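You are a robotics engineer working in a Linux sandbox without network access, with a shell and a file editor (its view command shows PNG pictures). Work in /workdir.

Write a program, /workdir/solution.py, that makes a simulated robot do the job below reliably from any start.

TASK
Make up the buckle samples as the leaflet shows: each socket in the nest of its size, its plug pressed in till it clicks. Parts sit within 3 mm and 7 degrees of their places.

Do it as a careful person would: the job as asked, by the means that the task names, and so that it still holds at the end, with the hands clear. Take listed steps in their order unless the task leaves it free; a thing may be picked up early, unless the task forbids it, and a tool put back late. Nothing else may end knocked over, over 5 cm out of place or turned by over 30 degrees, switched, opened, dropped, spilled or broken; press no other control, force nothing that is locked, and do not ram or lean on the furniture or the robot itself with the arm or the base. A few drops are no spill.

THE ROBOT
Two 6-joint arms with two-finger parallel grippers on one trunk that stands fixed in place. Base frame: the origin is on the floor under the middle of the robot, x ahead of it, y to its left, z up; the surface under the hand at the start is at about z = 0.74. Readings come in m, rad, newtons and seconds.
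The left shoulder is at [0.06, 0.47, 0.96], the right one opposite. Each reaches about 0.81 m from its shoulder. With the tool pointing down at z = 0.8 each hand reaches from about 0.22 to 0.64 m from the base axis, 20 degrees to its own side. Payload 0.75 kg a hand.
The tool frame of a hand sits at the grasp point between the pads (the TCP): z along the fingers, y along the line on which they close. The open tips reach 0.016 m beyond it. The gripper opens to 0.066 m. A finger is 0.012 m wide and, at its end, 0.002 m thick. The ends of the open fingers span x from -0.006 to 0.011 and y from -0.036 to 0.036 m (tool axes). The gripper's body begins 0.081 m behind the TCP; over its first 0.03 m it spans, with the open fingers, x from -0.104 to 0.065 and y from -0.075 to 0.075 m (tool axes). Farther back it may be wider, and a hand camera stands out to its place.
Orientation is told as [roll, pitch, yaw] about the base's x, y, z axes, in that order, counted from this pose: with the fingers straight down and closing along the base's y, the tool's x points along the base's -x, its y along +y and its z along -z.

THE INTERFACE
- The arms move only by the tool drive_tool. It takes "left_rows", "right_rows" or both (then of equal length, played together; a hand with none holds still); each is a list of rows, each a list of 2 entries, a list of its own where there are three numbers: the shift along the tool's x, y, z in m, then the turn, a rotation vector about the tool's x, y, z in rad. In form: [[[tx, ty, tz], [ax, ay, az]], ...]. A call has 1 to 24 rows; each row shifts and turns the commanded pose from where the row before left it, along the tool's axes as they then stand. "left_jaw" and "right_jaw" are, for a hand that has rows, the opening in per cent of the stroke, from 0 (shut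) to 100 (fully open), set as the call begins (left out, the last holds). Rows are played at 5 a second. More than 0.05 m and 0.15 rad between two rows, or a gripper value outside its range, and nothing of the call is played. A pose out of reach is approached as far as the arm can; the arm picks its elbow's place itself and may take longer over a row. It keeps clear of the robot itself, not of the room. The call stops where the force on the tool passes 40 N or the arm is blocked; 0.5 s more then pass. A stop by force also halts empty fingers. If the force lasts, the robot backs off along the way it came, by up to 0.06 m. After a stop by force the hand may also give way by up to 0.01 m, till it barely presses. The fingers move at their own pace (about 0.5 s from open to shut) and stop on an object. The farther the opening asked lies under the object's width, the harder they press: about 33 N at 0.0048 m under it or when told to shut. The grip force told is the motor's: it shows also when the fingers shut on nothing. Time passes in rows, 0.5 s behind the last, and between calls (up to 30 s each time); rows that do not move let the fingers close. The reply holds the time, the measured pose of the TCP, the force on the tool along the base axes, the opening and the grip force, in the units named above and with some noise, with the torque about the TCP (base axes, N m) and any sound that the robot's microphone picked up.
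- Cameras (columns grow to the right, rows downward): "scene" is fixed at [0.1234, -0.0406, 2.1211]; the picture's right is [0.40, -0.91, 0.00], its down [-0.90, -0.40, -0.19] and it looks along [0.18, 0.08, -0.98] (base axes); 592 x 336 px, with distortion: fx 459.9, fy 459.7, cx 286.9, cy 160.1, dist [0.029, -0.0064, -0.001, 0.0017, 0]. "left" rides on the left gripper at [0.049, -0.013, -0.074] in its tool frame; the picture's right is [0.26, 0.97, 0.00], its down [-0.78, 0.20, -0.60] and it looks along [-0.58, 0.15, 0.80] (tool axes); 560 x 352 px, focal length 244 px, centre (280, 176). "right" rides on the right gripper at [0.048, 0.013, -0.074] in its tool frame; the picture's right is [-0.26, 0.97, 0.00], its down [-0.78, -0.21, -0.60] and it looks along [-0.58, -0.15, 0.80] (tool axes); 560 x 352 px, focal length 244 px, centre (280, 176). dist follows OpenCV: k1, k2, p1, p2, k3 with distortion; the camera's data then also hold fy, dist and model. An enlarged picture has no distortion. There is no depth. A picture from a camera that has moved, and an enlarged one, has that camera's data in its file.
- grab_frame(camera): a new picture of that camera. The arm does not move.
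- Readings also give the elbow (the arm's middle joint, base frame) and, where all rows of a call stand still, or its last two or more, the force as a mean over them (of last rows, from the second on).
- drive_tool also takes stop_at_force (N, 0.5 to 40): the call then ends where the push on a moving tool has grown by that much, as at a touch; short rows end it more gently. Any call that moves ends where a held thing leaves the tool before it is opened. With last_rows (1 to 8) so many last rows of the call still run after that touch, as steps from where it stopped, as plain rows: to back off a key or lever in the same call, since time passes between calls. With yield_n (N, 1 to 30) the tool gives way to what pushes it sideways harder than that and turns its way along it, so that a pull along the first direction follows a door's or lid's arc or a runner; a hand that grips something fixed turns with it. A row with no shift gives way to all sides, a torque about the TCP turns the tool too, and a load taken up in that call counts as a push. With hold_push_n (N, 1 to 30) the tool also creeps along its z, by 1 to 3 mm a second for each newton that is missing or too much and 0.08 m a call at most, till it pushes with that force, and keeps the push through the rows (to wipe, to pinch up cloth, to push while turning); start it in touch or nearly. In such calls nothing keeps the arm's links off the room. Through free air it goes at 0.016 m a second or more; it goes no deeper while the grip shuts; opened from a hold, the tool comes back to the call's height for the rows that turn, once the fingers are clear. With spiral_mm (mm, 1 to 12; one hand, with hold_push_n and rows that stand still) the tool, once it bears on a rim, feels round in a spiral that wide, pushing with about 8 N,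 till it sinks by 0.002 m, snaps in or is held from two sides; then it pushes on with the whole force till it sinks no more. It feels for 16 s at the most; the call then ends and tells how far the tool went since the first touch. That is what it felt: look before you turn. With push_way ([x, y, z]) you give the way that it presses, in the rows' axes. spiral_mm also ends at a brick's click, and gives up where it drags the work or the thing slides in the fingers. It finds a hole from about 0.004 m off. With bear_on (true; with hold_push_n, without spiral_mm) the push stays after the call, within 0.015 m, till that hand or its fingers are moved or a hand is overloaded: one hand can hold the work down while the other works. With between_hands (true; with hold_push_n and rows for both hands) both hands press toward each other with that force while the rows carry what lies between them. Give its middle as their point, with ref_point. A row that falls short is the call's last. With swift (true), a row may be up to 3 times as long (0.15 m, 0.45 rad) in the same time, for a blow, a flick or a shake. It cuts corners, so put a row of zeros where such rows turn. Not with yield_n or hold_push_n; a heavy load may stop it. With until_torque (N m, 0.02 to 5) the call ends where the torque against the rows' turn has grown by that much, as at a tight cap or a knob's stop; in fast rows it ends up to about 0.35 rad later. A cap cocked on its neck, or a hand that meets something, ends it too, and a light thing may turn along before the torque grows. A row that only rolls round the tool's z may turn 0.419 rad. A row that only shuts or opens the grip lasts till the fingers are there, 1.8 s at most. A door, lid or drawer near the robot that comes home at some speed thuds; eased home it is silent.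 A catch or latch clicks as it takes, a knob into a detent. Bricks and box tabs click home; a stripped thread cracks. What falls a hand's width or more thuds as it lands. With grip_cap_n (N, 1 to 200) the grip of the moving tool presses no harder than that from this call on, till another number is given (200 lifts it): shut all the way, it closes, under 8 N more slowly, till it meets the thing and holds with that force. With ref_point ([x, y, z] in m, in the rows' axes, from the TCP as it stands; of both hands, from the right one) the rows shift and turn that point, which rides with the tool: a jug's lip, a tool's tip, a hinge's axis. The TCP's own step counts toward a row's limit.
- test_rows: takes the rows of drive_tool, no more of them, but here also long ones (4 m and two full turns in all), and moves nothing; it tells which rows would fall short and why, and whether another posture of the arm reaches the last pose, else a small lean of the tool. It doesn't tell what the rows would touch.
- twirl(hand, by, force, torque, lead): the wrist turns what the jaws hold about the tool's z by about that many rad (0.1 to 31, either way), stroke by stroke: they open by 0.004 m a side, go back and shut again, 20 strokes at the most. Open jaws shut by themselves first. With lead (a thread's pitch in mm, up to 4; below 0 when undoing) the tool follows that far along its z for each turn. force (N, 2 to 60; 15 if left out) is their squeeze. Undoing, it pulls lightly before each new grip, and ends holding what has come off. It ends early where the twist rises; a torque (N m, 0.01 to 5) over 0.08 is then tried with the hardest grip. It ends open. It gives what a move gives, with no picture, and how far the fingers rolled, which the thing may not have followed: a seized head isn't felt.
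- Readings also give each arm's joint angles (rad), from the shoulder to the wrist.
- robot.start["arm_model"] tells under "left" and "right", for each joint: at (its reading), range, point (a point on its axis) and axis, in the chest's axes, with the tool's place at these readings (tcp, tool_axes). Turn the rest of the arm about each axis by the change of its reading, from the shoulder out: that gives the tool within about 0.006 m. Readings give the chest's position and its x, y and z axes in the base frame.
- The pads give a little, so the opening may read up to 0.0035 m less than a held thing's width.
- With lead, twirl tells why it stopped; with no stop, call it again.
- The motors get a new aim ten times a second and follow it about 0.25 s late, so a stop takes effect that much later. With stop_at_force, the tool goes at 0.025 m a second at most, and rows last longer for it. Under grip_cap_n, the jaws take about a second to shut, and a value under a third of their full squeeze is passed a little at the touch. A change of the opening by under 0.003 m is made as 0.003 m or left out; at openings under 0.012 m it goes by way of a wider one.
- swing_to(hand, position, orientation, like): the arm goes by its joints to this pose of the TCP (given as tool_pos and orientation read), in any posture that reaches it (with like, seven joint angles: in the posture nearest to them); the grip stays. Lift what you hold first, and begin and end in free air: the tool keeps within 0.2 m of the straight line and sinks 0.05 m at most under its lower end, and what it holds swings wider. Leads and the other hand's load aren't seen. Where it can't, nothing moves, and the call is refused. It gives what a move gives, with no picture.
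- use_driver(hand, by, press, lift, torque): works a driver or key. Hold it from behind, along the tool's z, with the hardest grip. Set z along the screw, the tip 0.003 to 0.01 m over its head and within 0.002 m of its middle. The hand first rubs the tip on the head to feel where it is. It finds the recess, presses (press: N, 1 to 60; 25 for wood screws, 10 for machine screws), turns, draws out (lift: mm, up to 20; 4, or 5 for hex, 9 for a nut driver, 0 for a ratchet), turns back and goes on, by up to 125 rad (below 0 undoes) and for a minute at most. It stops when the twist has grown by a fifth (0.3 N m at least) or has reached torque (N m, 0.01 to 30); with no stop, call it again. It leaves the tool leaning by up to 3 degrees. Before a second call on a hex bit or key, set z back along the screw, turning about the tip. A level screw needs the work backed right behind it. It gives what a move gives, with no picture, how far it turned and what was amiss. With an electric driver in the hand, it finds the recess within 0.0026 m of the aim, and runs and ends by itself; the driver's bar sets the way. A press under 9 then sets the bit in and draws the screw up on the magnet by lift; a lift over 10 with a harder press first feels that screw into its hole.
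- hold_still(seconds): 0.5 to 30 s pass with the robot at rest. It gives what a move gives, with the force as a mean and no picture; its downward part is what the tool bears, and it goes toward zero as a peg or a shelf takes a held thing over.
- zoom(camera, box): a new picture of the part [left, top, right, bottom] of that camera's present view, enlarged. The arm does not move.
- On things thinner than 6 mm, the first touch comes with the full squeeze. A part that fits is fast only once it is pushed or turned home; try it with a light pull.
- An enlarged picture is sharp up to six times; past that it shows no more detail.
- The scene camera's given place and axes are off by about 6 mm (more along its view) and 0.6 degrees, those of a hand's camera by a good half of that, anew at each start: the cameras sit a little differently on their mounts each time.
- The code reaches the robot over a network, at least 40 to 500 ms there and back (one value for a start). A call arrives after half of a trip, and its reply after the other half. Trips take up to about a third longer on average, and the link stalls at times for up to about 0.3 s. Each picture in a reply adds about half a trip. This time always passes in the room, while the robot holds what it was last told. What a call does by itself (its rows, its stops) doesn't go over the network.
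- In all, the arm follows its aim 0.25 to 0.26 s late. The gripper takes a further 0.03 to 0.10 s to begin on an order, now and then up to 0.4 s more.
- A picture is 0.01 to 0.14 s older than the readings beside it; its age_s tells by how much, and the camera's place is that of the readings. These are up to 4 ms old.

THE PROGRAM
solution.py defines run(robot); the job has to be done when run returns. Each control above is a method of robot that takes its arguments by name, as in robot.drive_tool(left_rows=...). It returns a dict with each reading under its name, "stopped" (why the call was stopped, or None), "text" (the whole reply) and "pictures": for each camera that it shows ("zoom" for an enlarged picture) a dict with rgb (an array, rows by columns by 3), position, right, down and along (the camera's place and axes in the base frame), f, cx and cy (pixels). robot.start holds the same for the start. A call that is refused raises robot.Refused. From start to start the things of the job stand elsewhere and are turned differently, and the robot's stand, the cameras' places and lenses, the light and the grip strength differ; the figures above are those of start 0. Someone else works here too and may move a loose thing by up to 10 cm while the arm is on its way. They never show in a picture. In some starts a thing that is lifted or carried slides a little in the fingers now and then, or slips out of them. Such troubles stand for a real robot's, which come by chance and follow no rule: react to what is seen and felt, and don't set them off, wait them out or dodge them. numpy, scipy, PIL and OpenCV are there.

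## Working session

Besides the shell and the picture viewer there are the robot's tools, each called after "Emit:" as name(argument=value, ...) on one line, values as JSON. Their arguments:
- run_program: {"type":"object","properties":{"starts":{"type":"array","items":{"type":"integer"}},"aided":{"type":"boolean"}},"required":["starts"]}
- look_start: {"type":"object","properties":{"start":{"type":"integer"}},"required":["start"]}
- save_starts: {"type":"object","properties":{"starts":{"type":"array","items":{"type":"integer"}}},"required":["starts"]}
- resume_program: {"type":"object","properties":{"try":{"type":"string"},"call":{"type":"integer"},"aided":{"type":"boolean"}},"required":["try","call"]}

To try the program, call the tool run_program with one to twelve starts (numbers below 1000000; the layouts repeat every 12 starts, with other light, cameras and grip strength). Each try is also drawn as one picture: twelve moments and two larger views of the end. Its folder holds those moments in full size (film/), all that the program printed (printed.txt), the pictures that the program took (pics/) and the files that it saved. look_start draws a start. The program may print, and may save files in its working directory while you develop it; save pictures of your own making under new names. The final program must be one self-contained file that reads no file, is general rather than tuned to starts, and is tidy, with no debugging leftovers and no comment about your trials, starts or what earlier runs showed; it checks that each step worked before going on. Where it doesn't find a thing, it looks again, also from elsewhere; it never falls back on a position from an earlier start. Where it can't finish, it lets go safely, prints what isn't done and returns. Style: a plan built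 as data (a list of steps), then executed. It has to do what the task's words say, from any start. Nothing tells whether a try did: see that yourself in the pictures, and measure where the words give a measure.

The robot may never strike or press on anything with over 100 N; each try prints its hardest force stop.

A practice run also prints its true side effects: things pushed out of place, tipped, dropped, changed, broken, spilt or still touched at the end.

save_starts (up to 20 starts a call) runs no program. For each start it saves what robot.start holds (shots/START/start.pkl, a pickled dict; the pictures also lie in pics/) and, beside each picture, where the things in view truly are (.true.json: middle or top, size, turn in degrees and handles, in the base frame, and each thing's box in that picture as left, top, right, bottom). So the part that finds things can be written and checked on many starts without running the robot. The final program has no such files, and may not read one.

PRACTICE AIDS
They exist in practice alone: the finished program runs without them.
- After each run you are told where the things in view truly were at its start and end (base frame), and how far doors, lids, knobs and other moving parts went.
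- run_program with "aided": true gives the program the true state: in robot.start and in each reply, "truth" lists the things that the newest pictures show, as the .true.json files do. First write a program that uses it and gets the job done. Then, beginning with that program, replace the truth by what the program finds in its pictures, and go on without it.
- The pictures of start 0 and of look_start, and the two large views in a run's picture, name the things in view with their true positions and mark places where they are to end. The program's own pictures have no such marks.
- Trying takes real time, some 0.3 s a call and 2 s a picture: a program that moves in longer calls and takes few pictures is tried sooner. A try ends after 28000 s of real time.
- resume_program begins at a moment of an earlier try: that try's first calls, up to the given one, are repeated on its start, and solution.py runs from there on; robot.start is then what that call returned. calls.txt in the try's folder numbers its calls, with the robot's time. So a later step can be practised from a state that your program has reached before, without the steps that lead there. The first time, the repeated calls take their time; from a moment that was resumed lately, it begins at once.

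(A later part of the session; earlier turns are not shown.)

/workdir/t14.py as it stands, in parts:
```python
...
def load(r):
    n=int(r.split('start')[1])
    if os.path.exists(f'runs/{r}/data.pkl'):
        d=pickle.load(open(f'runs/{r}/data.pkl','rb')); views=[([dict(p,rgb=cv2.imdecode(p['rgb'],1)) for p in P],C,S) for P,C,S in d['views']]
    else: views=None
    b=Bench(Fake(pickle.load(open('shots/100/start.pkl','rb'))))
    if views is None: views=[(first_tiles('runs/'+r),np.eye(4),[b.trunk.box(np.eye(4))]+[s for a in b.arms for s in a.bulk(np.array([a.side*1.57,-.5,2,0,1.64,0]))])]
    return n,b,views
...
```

View /workdir/runs/073_start233/film.png

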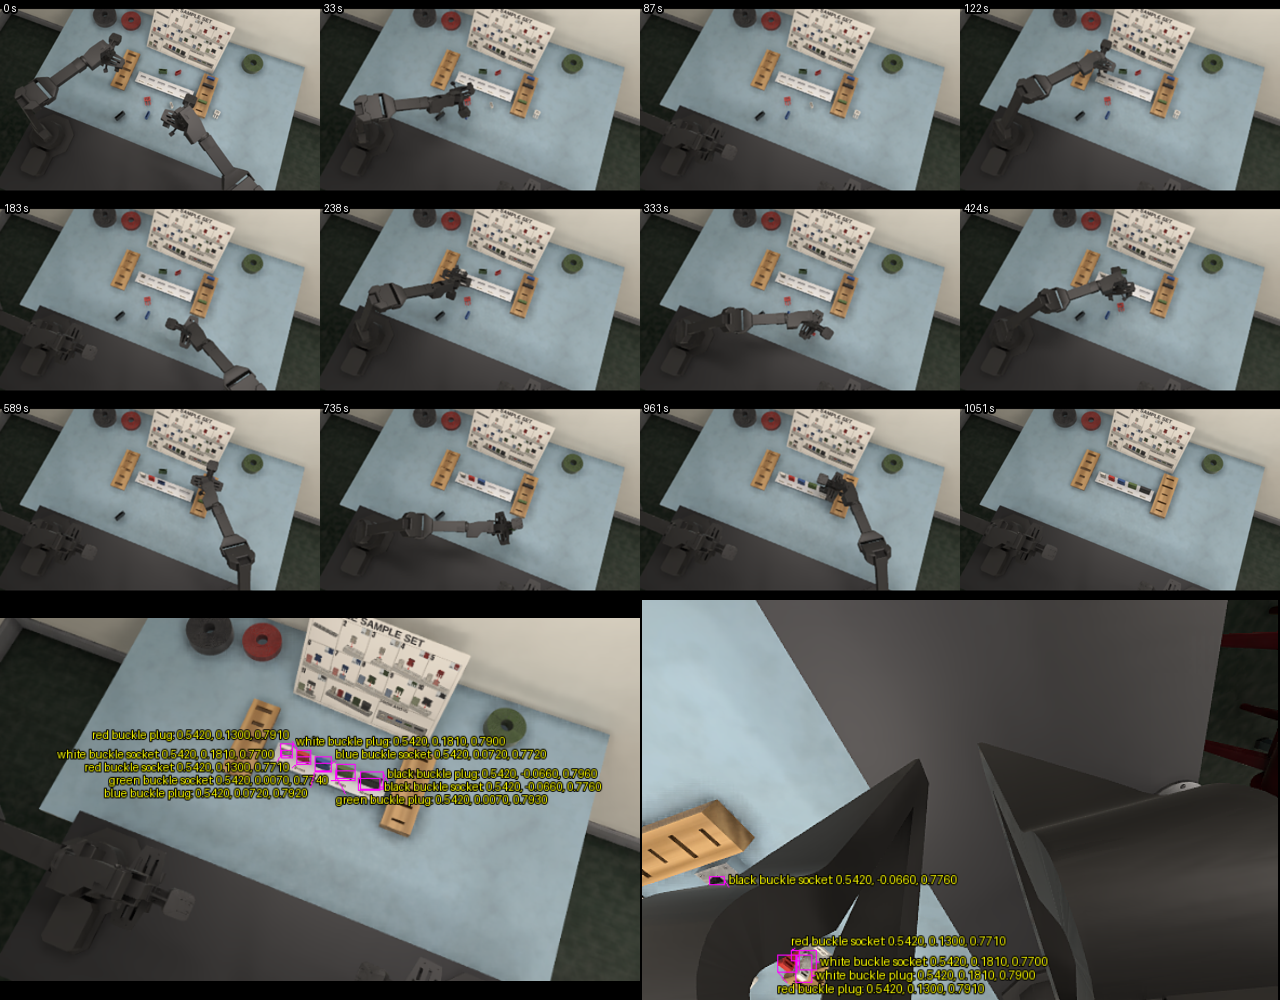

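Emit:
run_program(starts=[300,301,302,303,304,305,306,307,308,309,310,311])

```text
start 300: the program ran to its end; ended at 1034 s after 597 calls; force stops 0; side effects: none; picture: runs/074_start300/film.png
truly, at the start (base frame, m): white buckle socket middle [0.469, 0.38, 0.76], turned -75.0 degrees; red buckle socket middle [0.351, -0.051, 0.761], turned 15.0 degrees; blue buckle socket middle [0.432, 0.101, 0.762], turned 35.0 degrees; green buckle socket middle [0.416, -0.035, 0.764], turned -74.0 degrees; black buckle socket middle [0.622, -0.068, 0.766], turned 150.0 degrees; white buckle plug middle [0.587, 0.053, 0.745], turned 9.0 degrees; red buckle plug middle [0.294, -0.113, 0.746], turned 38.0 degrees; blue buckle plug middle [0.498, -0.265, 0.778], turned -113.0 degrees; green buckle plug middle [0.366, -0.208, 0.777], turned -113.0 degrees; black buckle plug middle [0.454, -0.246, 0.774], turned -113.0 degrees; plug holder middle [0.41, -0.227, 0.758], turned -113.0 degrees
truly, at the end (base frame, m): white buckle socket middle [0.542, 0.131, 0.77], turned -90.0 degrees; red buckle socket middle [0.542, 0.079, 0.771], turned -91.0 degrees; blue buckle socket middle [0.542, 0.021, 0.772], turned 89.0 degrees; green buckle socket middle [0.542, -0.042, 0.774], turned -90.0 degrees; black buckle socket middle [0.542, -0.116, 0.776], turned 90.0 degrees; white buckle plug middle [0.542, 0.131, 0.79], turned 90.0 degrees; red buckle plug middle [0.542, 0.079, 0.791], turned 89.0 degrees; blue buckle plug middle [0.542, 0.021, 0.792], turned -90.0 degrees; green buckle plug middle [0.542, -0.042, 0.793], turned -90.0 degrees; black buckle plug middle [0.542, -0.116, 0.796], turned -90.0 degrees
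Setback at the red plug into its socket: the red plug is not where it seemed to be.
All five buckles are made up.

start 301: the program ran to its end; ended at 995 s after 677 calls; force stops 0; side effects: none; picture: runs/074_start301/film.png
truly, at the start (base frame, m): white buckle socket middle [0.572, 0.309, 0.76], turned 37.0 degrees; red buckle socket middle [0.651, -0.044, 0.761], turned -126.0 degrees; blue buckle socket middle [0.417, 0.047, 0.762], turned 42.0 degrees; green buckle socket middle [0.371, 0.083, 0.764], turned -86.0 degrees; black buckle socket middle [0.632, 0.269, 0.766], turned 72.0 degrees; white buckle plug middle [0.396, -0.315, 0.745], turned 134.0 degrees; red buckle plug middle [0.477, -0.071, 0.746], turned -5.0 degrees; blue buckle plug middle [0.677, -0.281, 0.778], turned -86.0 degrees; green buckle plug middle [0.533, -0.29, 0.777], turned -86.0 degrees; black buckle plug middle [0.629, -0.284, 0.774], turned -86.0 degrees; socket holder middle [0.551, 0.195, 0.748], turned -90.0 degrees; plug holder middle [0.581, -0.287, 0.758], turned -86.0 degrees
truly, at the end (base frame, m): white buckle socket middle [0.542, 0.081, 0.77], turned 89.0 degrees; red buckle socket middle [0.542, 0.029, 0.771], turned 90.0 degrees; blue buckle socket middle [0.542, -0.029, 0.772], turned 90.0 degrees; green buckle socket middle [0.542, -0.093, 0.774], turned -90.0 degrees; black buckle socket middle [0.542, -0.166, 0.776], turned 90.0 degrees; white buckle plug middle [0.542, 0.081, 0.79], turned 89.0 degrees; red buckle plug middle [0.542, 0.029, 0.791], turned 90.0 degrees; blue buckle plug middle [0.542, -0.029, 0.792], turned -89.0 degrees; green buckle plug middle [0.542, -0.093, 0.793], turned -90.0 degrees; black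 buckle plug middle [0.542, -0.166, 0.796], turned -90.0 degrees
All five buckles are made up.

start 302: the program ran to its end; ended at 986 s after 599 calls; force stops 0; side effects: none; picture: runs/074_start302/film.png
truly, at the start (base frame, m): white buckle socket middle [0.607, 0.078, 0.76], turned -16.0 degrees; red buckle socket middle [0.388, 0.151, 0.761], turned -53.0 degrees; blue buckle socket middle [0.458, 0.097, 0.762], turned -90.0 degrees; green buckle socket middle [0.643, 0.027, 0.764], turned -9.0 degrees; black buckle socket middle [0.329, 0.273, 0.766], turned 25.0 degrees; white buckle plug middle [0.706, -0.212, 0.745], turned -85.0 degrees; red buckle plug middle [0.354, -0.006, 0.746], turned 29.0 degrees; blue buckle plug middle [0.561, -0.256, 0.778], turned -74.0 degrees; green buckle plug middle [0.422, -0.295, 0.777], turned -74.0 degrees; black buckle plug middle [0.515, -0.269, 0.774], turned -74.0 degrees; plug holder middle [0.468, -0.282, 0.758], turned -74.0 degrees; socket holder middle [0.551, 0.245, 0.748], turned -90.0 degrees
truly, at the end (base frame, m): white buckle socket middle [0.542, 0.131, 0.77], turned -90.0 degrees; red buckle socket middle [0.542, 0.079, 0.771], turned -90.0 degrees; blue buckle socket middle [0.542, 0.022, 0.772], turned -91.0 degrees; green buckle socket middle [0.542, -0.043, 0.774], turned 90.0 degrees; black buckle socket middle [0.542, -0.116, 0.776], turned -90.0 degrees; white buckle plug middle [0.542, 0.131, 0.79], turned 90.0 degrees; red buckle plug middle [0.542, 0.079, 0.791], turned 90.0 degrees; blue buckle plug middle [0.542, 0.022, 0.792], turned -91.0 degrees; green buckle plug middle [0.542, -0.043, 0.793], turned -90.0 degrees; black buckle plug middle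 [0.542, -0.116, 0.796], turned -90.0 degrees
All five buckles are made up.

start 303: the program ran to its end; ended at 1057 s after 641 calls; force stops 0; side effects: none; picture: runs/074_start303/film.png
truly, at the start (base frame, m): white buckle socket middle [0.43, -0.019, 0.76], turned 54.0 degrees; red buckle socket middle [0.438, 0.129, 0.761], turned 158.0 degrees; blue buckle socket middle [0.506, 0.359, 0.762], turned 36.0 degrees; green buckle socket middle [0.29, 0.099, 0.764], turned 148.0 degrees; black buckle socket middle [0.63, 0.146, 0.766], turned -64.0 degrees; white buckle plug middle [0.621, -0.03, 0.745], turned -165.0 degrees; red buckle plug middle [0.41, -0.256, 0.746], turned 179.0 degrees; blue buckle plug middle [0.661, -0.274, 0.778], turned -102.0 degrees; green buckle plug middle [0.52, -0.243, 0.777], turned -102.0 degrees; black buckle plug middle [0.614, -0.264, 0.774], turned -102.0 degrees; socket holder middle [0.551, 0.245, 0.748], turned -90.0 degrees
truly, at the end (base frame, m): white buckle socket middle [0.542, 0.131, 0.77], turned 90.0 degrees; red buckle socket middle [0.542, 0.08, 0.771], turned 90.0 degrees; blue buckle socket middle [0.542, 0.021, 0.772], turned 90.0 degrees; green buckle socket middle [0.542, -0.042, 0.774], turned -90.0 degrees; black buckle socket middle [0.542, -0.116, 0.776], turned -90.0 degrees; white buckle plug middle [0.542, 0.131, 0.79], turned 90.0 degrees; red buckle plug middle [0.542, 0.08, 0.791], turned 90.0 degrees; blue buckle plug middle [0.542, 0.021, 0.792], turned -91.0 degrees; green buckle plug middle [0.542, -0.042, 0.793], turned -90.0 degrees; black buckle plug middle [0.542, -0.116, 0.796], turned -90.0 degrees
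All five buckles are made up.

start 304: the program ran to its end; ended at 961 s after 517 calls; force stops 0; side effects: none; picture: runs/074_start304/film.png
truly, at the start (base frame, m): white buckle socket middle [0.609, 0.065, 0.76], turned -110.0 degrees; red buckle socket middle [0.377, 0.191, 0.761], turned -99.0 degrees; blue buckle socket middle [0.51, 0.368, 0.762], turned -158.0 degrees; green buckle socket middle [0.617, -0.029, 0.764], turned -41.0 degrees; black buckle socket middle [0.472, -0.004, 0.766], turned 112.0 degrees; white buckle plug middle [0.483, -0.102, 0.745], turned 175.0 degrees; red buckle plug middle [0.463, -0.361, 0.746], turned -88.0 degrees; blue buckle plug middle [0.589, -0.244, 0.778], turned -77.0 degrees; green buckle plug middle [0.449, -0.278, 0.777], turned -77.0 degrees; black buckle plug middle [0.542, -0.255, 0.774], turned -77.0 degrees; plug holder middle [0.495, -0.267, 0.758], turned -77.0 degrees; socket holder middle [0.551, 0.245, 0.748], turned -90.0 degrees
truly, at the end (base frame, m): white buckle socket middle [0.542, 0.131, 0.77], turned -90.0 degrees; red buckle socket middle [0.542, 0.079, 0.771], turned -90.0 degrees; blue buckle socket middle [0.542, 0.021, 0.772], turned -90.0 degrees; green buckle socket middle [0.542, -0.042, 0.774], turned -90.0 degrees; black buckle socket middle [0.542, -0.116, 0.776], turned 90.0 degrees; white buckle plug middle [0.542, 0.131, 0.79], turned 90.0 degrees; red buckle plug middle [0.542, 0.079, 0.791], turned -90.0 degrees; blue buckle plug middle [0.542, 0.021, 0.792], turned -90.0 degrees; green buckle plug middle [0.542, -0.042, 0.793], turned 90.0 degrees; black buckle plug middle [0.542, -0.116, 0.796], turned -91.0 degrees
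Setback at the white plug into its socket: the white plug is not where it seemed to be.
All five buckles are made up.

start 305: the program ran to its end; ended at 1078 s after 663 calls; force stops 0; side effects: none; picture: runs/074_start305/film.png
truly, at the start (base frame, m): white buckle socket middle [0.445, -0.025, 0.76], turned 40.0 degrees; red buckle socket middle [0.638, 0.006, 0.761], turned -44.0 degrees; blue buckle socket middle [0.344, 0.075, 0.762], turned 176.0 degrees; green buckle socket middle [0.613, 0.089, 0.764], turned 107.0 degrees; black buckle socket middle [0.287, 0.212, 0.766], turned -26.0 degrees; white buckle plug middle [0.49, -0.271, 0.745], turned 85.0 degrees; red buckle plug middle [0.422, 0.106, 0.746], turned 121.0 degrees; blue buckle plug middle [0.66, -0.174, 0.778], turned -90.0 degrees; green buckle plug middle [0.516, -0.174, 0.777], turned -90.0 degrees; black buckle plug middle [0.612, -0.174, 0.774], turned -90.0 degrees; plug holder middle [0.564, -0.174, 0.758], turned -90.0 degrees; socket holder middle [0.551, 0.295, 0.748], turned -90.0 degrees
truly, at the end (base frame, m): white buckle socket middle [0.542, 0.181, 0.77], turned 90.0 degrees; red buckle socket middle [0.542, 0.129, 0.771], turned -91.0 degrees; blue buckle socket middle [0.542, 0.072, 0.772], turned 90.0 degrees; green buckle socket middle [0.542, 0.007, 0.774], turned -89.0 degrees; black buckle socket middle [0.542, -0.065, 0.776], turned -90.0 degrees; white buckle plug middle [0.542, 0.181, 0.79], turned 90.0 degrees; red buckle plug middle [0.542, 0.129, 0.791], turned 89.0 degrees; blue buckle plug middle [0.542, 0.072, 0.792], turned -90.0 degrees; green buckle plug middle [0.542, 0.007, 0.793], turned -89.0 degrees; black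 buckle plug middle [0.542, -0.065, 0.796], turned -90.0 degrees
All five buckles are made up.

start 306: the program ran to its end; ended at 1083 s after 582 calls; force stops 0; side effects: none; picture: runs/074_start306/film.png
truly, at the start (base frame, m): white buckle socket middle [0.61, 0.13, 0.76], turned 150.0 degrees; red buckle socket middle [0.671, 0.15, 0.761], turned 143.0 degrees; blue buckle socket middle [0.463, 0.028, 0.762], turned -54.0 degrees; green buckle socket middle [0.37, 0.273, 0.764], turned 132.0 degrees; black buckle socket middle [0.352, 0.129, 0.766], turned 31.0 degrees; white buckle plug middle [0.383, -0.27, 0.745], turned 10.0 degrees; red buckle plug middle [0.431, -0.096, 0.746], turned -7.0 degrees; blue buckle plug middle [0.645, -0.193, 0.778], turned -65.0 degrees; green buckle plug middle [0.515, -0.255, 0.777], turned -65.0 degrees; black buckle plug middle [0.602, -0.214, 0.774], turned -65.0 degrees; plug holder middle [0.559, -0.234, 0.758], turned -65.0 degrees; socket holder middle [0.551, 0.245, 0.748], turned -90.0 degrees
truly, at the end (base frame, m): white buckle socket middle [0.542, 0.131, 0.77], turned 90.0 degrees; red buckle socket middle [0.542, 0.08, 0.771], turned 91.0 degrees; blue buckle socket middle [0.542, 0.022, 0.772], turned -90.0 degrees; green buckle socket middle [0.542, -0.043, 0.774], turned 90.0 degrees; black buckle socket middle [0.542, -0.116, 0.776], turned 90.0 degrees; white buckle plug middle [0.542, 0.131, 0.79], turned 90.0 degrees; red buckle plug middle [0.542, 0.08, 0.791], turned 91.0 degrees; blue buckle plug middle [0.542, 0.022, 0.792], turned -90.0 degrees; green buckle plug middle [0.542, -0.043, 0.793], turned 89.0 degrees; black buckle plug middle [0.542, -0.116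, 0.796], turned -90.0 degrees
All five buckles are made up.

start 307: the program ran to its end; ended at 922 s after 572 calls; force stops 0; side effects: none; picture: runs/074_start307/film.png
truly, at the start (base frame, m): white buckle socket middle [0.374, 0.113, 0.76], turned 83.0 degrees; red buckle socket middle [0.663, 0.412, 0.761], turned -76.0 degrees; blue buckle socket middle [0.452, 0.398, 0.762], turned -11.0 degrees; green buckle socket middle [0.455, 0.205, 0.764], turned 30.0 degrees; black buckle socket middle [0.404, 0.055, 0.766], turned -151.0 degrees; white buckle plug middle [0.636, -0.057, 0.745], turned 74.0 degrees; red buckle plug middle [0.425, -0.102, 0.746], turned -31.0 degrees; blue buckle plug middle [0.633, -0.223, 0.778], turned -88.0 degrees; green buckle plug middle [0.489, -0.227, 0.777], turned -88.0 degrees; black buckle plug middle [0.585, -0.224, 0.774], turned -88.0 degrees; socket holder middle [0.551, 0.295, 0.748], turned -90.0 degrees; plug holder middle [0.537, -0.226, 0.758], turned -88.0 degrees
truly, at the end (base frame, m): white buckle socket middle [0.542, 0.181, 0.77], turned 90.0 degrees; red buckle socket middle [0.542, 0.129, 0.771], turned -90.0 degrees; blue buckle socket middle [0.542, 0.072, 0.772], turned -90.0 degrees; green buckle socket middle [0.542, 0.007, 0.774], turned 90.0 degrees; black buckle socket middle [0.542, -0.066, 0.776], turned -90.0 degrees; white buckle plug middle [0.542, 0.181, 0.79], turned 90.0 degrees; red buckle plug middle [0.542, 0.129, 0.791], turned 90.0 degrees; blue buckle plug middle [0.542, 0.072, 0.792], turned -91.0 degrees; green buckle plug middle [0.542, 0.007, 0.793], turned -90.0 degrees; black buckle plug middle [0.542, -0.066, 0.796], turned -90.0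 degrees
All five buckles are made up.

start 308: the program ran to its end; ended at 866 s after 572 calls; force stops 0; side effects: none; picture: runs/074_start308/film.png
truly, at the start (base frame, m): white buckle socket middle [0.442, 0.211, 0.76], turned -57.0 degrees; red buckle socket middle [0.317, 0.389, 0.761], turned -161.0 degrees; blue buckle socket middle [0.656, 0.212, 0.762], turned -163.0 degrees; green buckle socket middle [0.649, 0.492, 0.764], turned -88.0 degrees; black buckle socket middle [0.316, 0.16, 0.766], turned -41.0 degrees; white buckle plug middle [0.476, 0.283, 0.745], turned 141.0 degrees; red buckle plug middle [0.363, 0.046, 0.746], turned 124.0 degrees; blue buckle plug middle [0.648, -0.017, 0.778], turned -67.0 degrees; green buckle plug middle [0.515, -0.074, 0.777], turned -67.0 degrees; black buckle plug middle [0.604, -0.036, 0.774], turned -67.0 degrees; plug holder middle [0.559, -0.055, 0.758], turned -67.0 degrees; socket holder middle [0.529, 0.43, 0.748], turned -71.0 degrees
truly, at the end (base frame, m): white buckle socket middle [0.542, 0.331, 0.77], turned -90.0 degrees; red buckle socket middle [0.542, 0.28, 0.771], turned 90.0 degrees; blue buckle socket middle [0.542, 0.221, 0.772], turned 90.0 degrees; green buckle socket middle [0.542, 0.158, 0.774], turned 90.0 degrees; black buckle socket middle [0.542, 0.084, 0.776], turned 90.0 degrees; white buckle plug middle [0.542, 0.331, 0.79], turned 90.0 degrees; red buckle plug middle [0.542, 0.28, 0.791], turned 90.0 degrees; blue buckle plug middle [0.542, 0.221, 0.792], turned -90.0 degrees; green buckle plug middle [0.542, 0.158, 0.793], turned -90.0 degrees; black buckle plug middle [0.542, 0.084, 0.796], turned -90.0 degrees
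All five buckles are made up.

start 309: the program ran to its end; ended at 817 s after 510 calls; force stops 0; side effects: none; picture: runs/074_start309/film.png
truly, at the start (base frame, m): white buckle socket middle [0.476, 0.266, 0.76], turned 179.0 degrees; red buckle socket middle [0.597, 0.3, 0.761], turned 127.0 degrees; blue buckle socket middle [0.358, 0.261, 0.762], turned 176.0 degrees; green buckle socket middle [0.408, 0.143, 0.764], turned -155.0 degrees; black buckle socket middle [0.593, 0.098, 0.766], turned -87.0 degrees; white buckle plug middle [0.45, -0.174, 0.745], turned -60.0 degrees; red buckle plug middle [0.432, -0.094, 0.746], turned -103.0 degrees; blue buckle plug middle [0.641, -0.369, 0.778], turned -119.0 degrees; green buckle plug middle [0.515, -0.3, 0.777], turned -119.0 degrees; black buckle plug middle [0.599, -0.346, 0.774], turned -119.0 degrees; socket holder middle [0.551, 0.195, 0.748], turned -90.0 degrees
truly, at the end (base frame, m): white buckle socket middle [0.542, 0.081, 0.77], turned -90.0 degrees; red buckle socket middle [0.542, 0.03, 0.771], turned 90.0 degrees; blue buckle socket middle [0.542, -0.029, 0.772], turned -90.0 degrees; green buckle socket middle [0.542, -0.093, 0.774], turned -90.0 degrees; black buckle socket middle [0.542, -0.166, 0.776], turned -90.0 degrees; white buckle plug middle [0.542, 0.081, 0.79], turned 90.0 degrees; red buckle plug middle [0.542, 0.03, 0.791], turned 90.0 degrees; blue buckle plug middle [0.542, -0.029, 0.792], turned -90.0 degrees; green buckle plug middle [0.542, -0.093, 0.793], turned -90.0 degrees; black buckle plug middle [0.542, -0.166, 0.796], turned -90.0 degrees
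All five buckles are made up.

start 310: the program ran to its end; ended at 839 s after 596 calls; force stops 0; side effects: none; picture: runs/074_start310/film.png
truly, at the start (base frame, m): white buckle socket middle [0.427, -0.109, 0.76], turned 36.0 degrees; red buckle socket middle [0.348, 0.151, 0.761], turned -126.0 degrees; blue buckle socket middle [0.454, 0.091, 0.762], turned -60.0 degrees; green buckle socket middle [0.29, 0.151, 0.764], turned -110.0 degrees; black buckle socket middle [0.628, -0.13, 0.766], turned 4.0 degrees; white buckle plug middle [0.498, -0.231, 0.745], turned -91.0 degrees; red buckle plug middle [0.387, -0.218, 0.746], turned 34.0 degrees; blue buckle plug middle [0.61, -0.351, 0.778], turned -101.0 degrees; green buckle plug middle [0.468, -0.323, 0.777], turned -101.0 degrees; black buckle plug middle [0.563, -0.342, 0.774], turned -101.0 degrees; plug holder middle [0.515, -0.332, 0.758], turned -101.0 degrees; socket holder middle [0.551, 0.195, 0.748], turned -90.0 degrees; buckle leaflet middle [0.814, -0.126, 0.873], turned -95.0 degrees
truly, at the end (base frame, m): white buckle socket middle [0.542, 0.081, 0.77], turned 89.0 degrees; red buckle socket middle [0.542, 0.03, 0.771], turned 90.0 degrees; blue buckle socket middle [0.542, -0.028, 0.772], turned -90.0 degrees; green buckle socket middle [0.542, -0.093, 0.774], turned -90.0 degrees; black buckle socket middle [0.542, -0.166, 0.776], turned 90.0 degrees; white buckle plug middle [0.542, 0.081, 0.79], turned 89.0 degrees; red buckle plug middle [0.542, 0.03, 0.791], turned 90.0 degrees; blue buckle plug middle [0.542, -0.028, 0.792], turned -90.0 degrees; green buckle plug middle [0.542, -0.093, 0.793], turned -90.0 degrees; black buckle plug middle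 [0.542, -0.166, 0.796], turned -90.0 degrees
All five buckles are made up.

start 311: the program ran to its end; ended at 1063 s after 598 calls; force stops 0; side effects: none; picture: runs/074_start311/film.png
truly, at the start (base frame, m): white buckle socket middle [0.309, 0.193, 0.76], turned 27.0 degrees; red buckle socket middle [0.401, 0.06, 0.761], turned -25.0 degrees; blue buckle socket middle [0.447, -0.023, 0.762], turned 112.0 degrees; green buckle socket middle [0.657, 0.1, 0.764], turned 96.0 degrees; black buckle socket middle [0.447, 0.156, 0.766], turned -166.0 degrees; white buckle plug middle [0.389, -0.117, 0.745], turned -157.0 degrees; red buckle plug middle [0.515, -0.275, 0.746], turned -84.0 degrees; blue buckle plug middle [0.683, -0.159, 0.778], turned -82.0 degrees; green buckle plug middle [0.54, -0.18, 0.777], turned -82.0 degrees; black buckle plug middle [0.635, -0.166, 0.774], turned -82.0 degrees; socket holder middle [0.551, 0.295, 0.748], turned -90.0 degrees; plug holder middle [0.588, -0.173, 0.758], turned -82.0 degrees
truly, at the end (base frame, m): white buckle socket middle [0.542, 0.181, 0.77], turned 90.0 degrees; red buckle socket middle [0.542, 0.129, 0.771], turned -90.0 degrees; blue buckle socket middle [0.542, 0.071, 0.772], turned 90.0 degrees; green buckle socket middle [0.542, 0.008, 0.774], turned -90.0 degrees; black buckle socket middle [0.542, -0.066, 0.776], turned 90.0 degrees; white buckle plug middle [0.542, 0.181, 0.79], turned 90.0 degrees; red buckle plug middle [0.542, 0.129, 0.791], turned 90.0 degrees; blue buckle plug middle [0.542, 0.071, 0.792], turned -90.0 degrees; green buckle plug middle [0.542, 0.008, 0.793], turned -90.0 degrees; black buckle plug middle [0.542, -0.066, 0.796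], turned -90.0 degrees
Setback at the white plug into its socket: the white plug is not where it seemed to be.
All five buckles are made up.
```

```bash
cd /workdir && rm -rf my/src_074 && cp -r src my/src_074 && cp solution.py my/solution_074.py; ls runs/074_start300 | head; ls runs/074_start300/pics | wc -l; ls runs/074_start300/pics | head -4; sed -n '1,4p;60,64p' runs/074_start300/calls.txt | cut -c1-260; grep -il "snap\|thud\|heard" runs/074_start300/* 2>/dev/null
```

```text
calls.txt
film
film.png
pics
printed.txt
solution.py
506
000_left.json
000_left.png
000_right.json
000_right.png
1 2.0 s swing_to
2 3.8 s swing_to
3 4.0 s zoom
4 4.4 s zoom
60 118.8 s drive_tool
61 119.0 s zoom
62 121.8 s drive_tool
63 125.8 s drive_tool
64 127.9 s drive_tool
runs/074_start300/solution.py
```

```bash
cd /workdir && python3 - <<'EOF'
import glob,json,cv2,numpy as np
rows=[]
for s in (300,304,311):
    fs=sorted(glob.glob(f'runs/074_start{s}/pics/*zoom.json'),key=lambda f:int(f.split('/')[-1].split('_')[0]))
    hi=[json.load(open(f))['position'][2]>1.5 for f in fs]
    for i in range(1,len(fs)-3):
        if hi[i-1] and not hi[i] and not hi[i+1] and hi[i+2]:
            print(s,fs[i],fs[i+1])
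            ims=[cv2.resize(cv2.imread(f[:-4]+'png'),(320,200),interpolation=cv2.INTER_AREA) for f in fs[i:i+2]]
            cv2.putText(ims[0],str(s),(4,18),0,.6,(0,0,255),2); rows.append(np.vstack(ims))
cv2.imwrite('my/a.png',np.hstack(rows))
EOF
```

```text
300 runs/074_start300/pics/113_zoom.json runs/074_start300/pics/115_zoom.json
300 runs/074_start300/pics/296_zoom.json runs/074_start300/pics/298_zoom.json
304 runs/074_start304/pics/099_zoom.json runs/074_start304/pics/101_zoom.json
304 runs/074_start304/pics/150_zoom.json runs/074_start304/pics/152_zoom.json
311 runs/074_start311/pics/154_zoom.json runs/074_start311/pics/156_zoom.json
```

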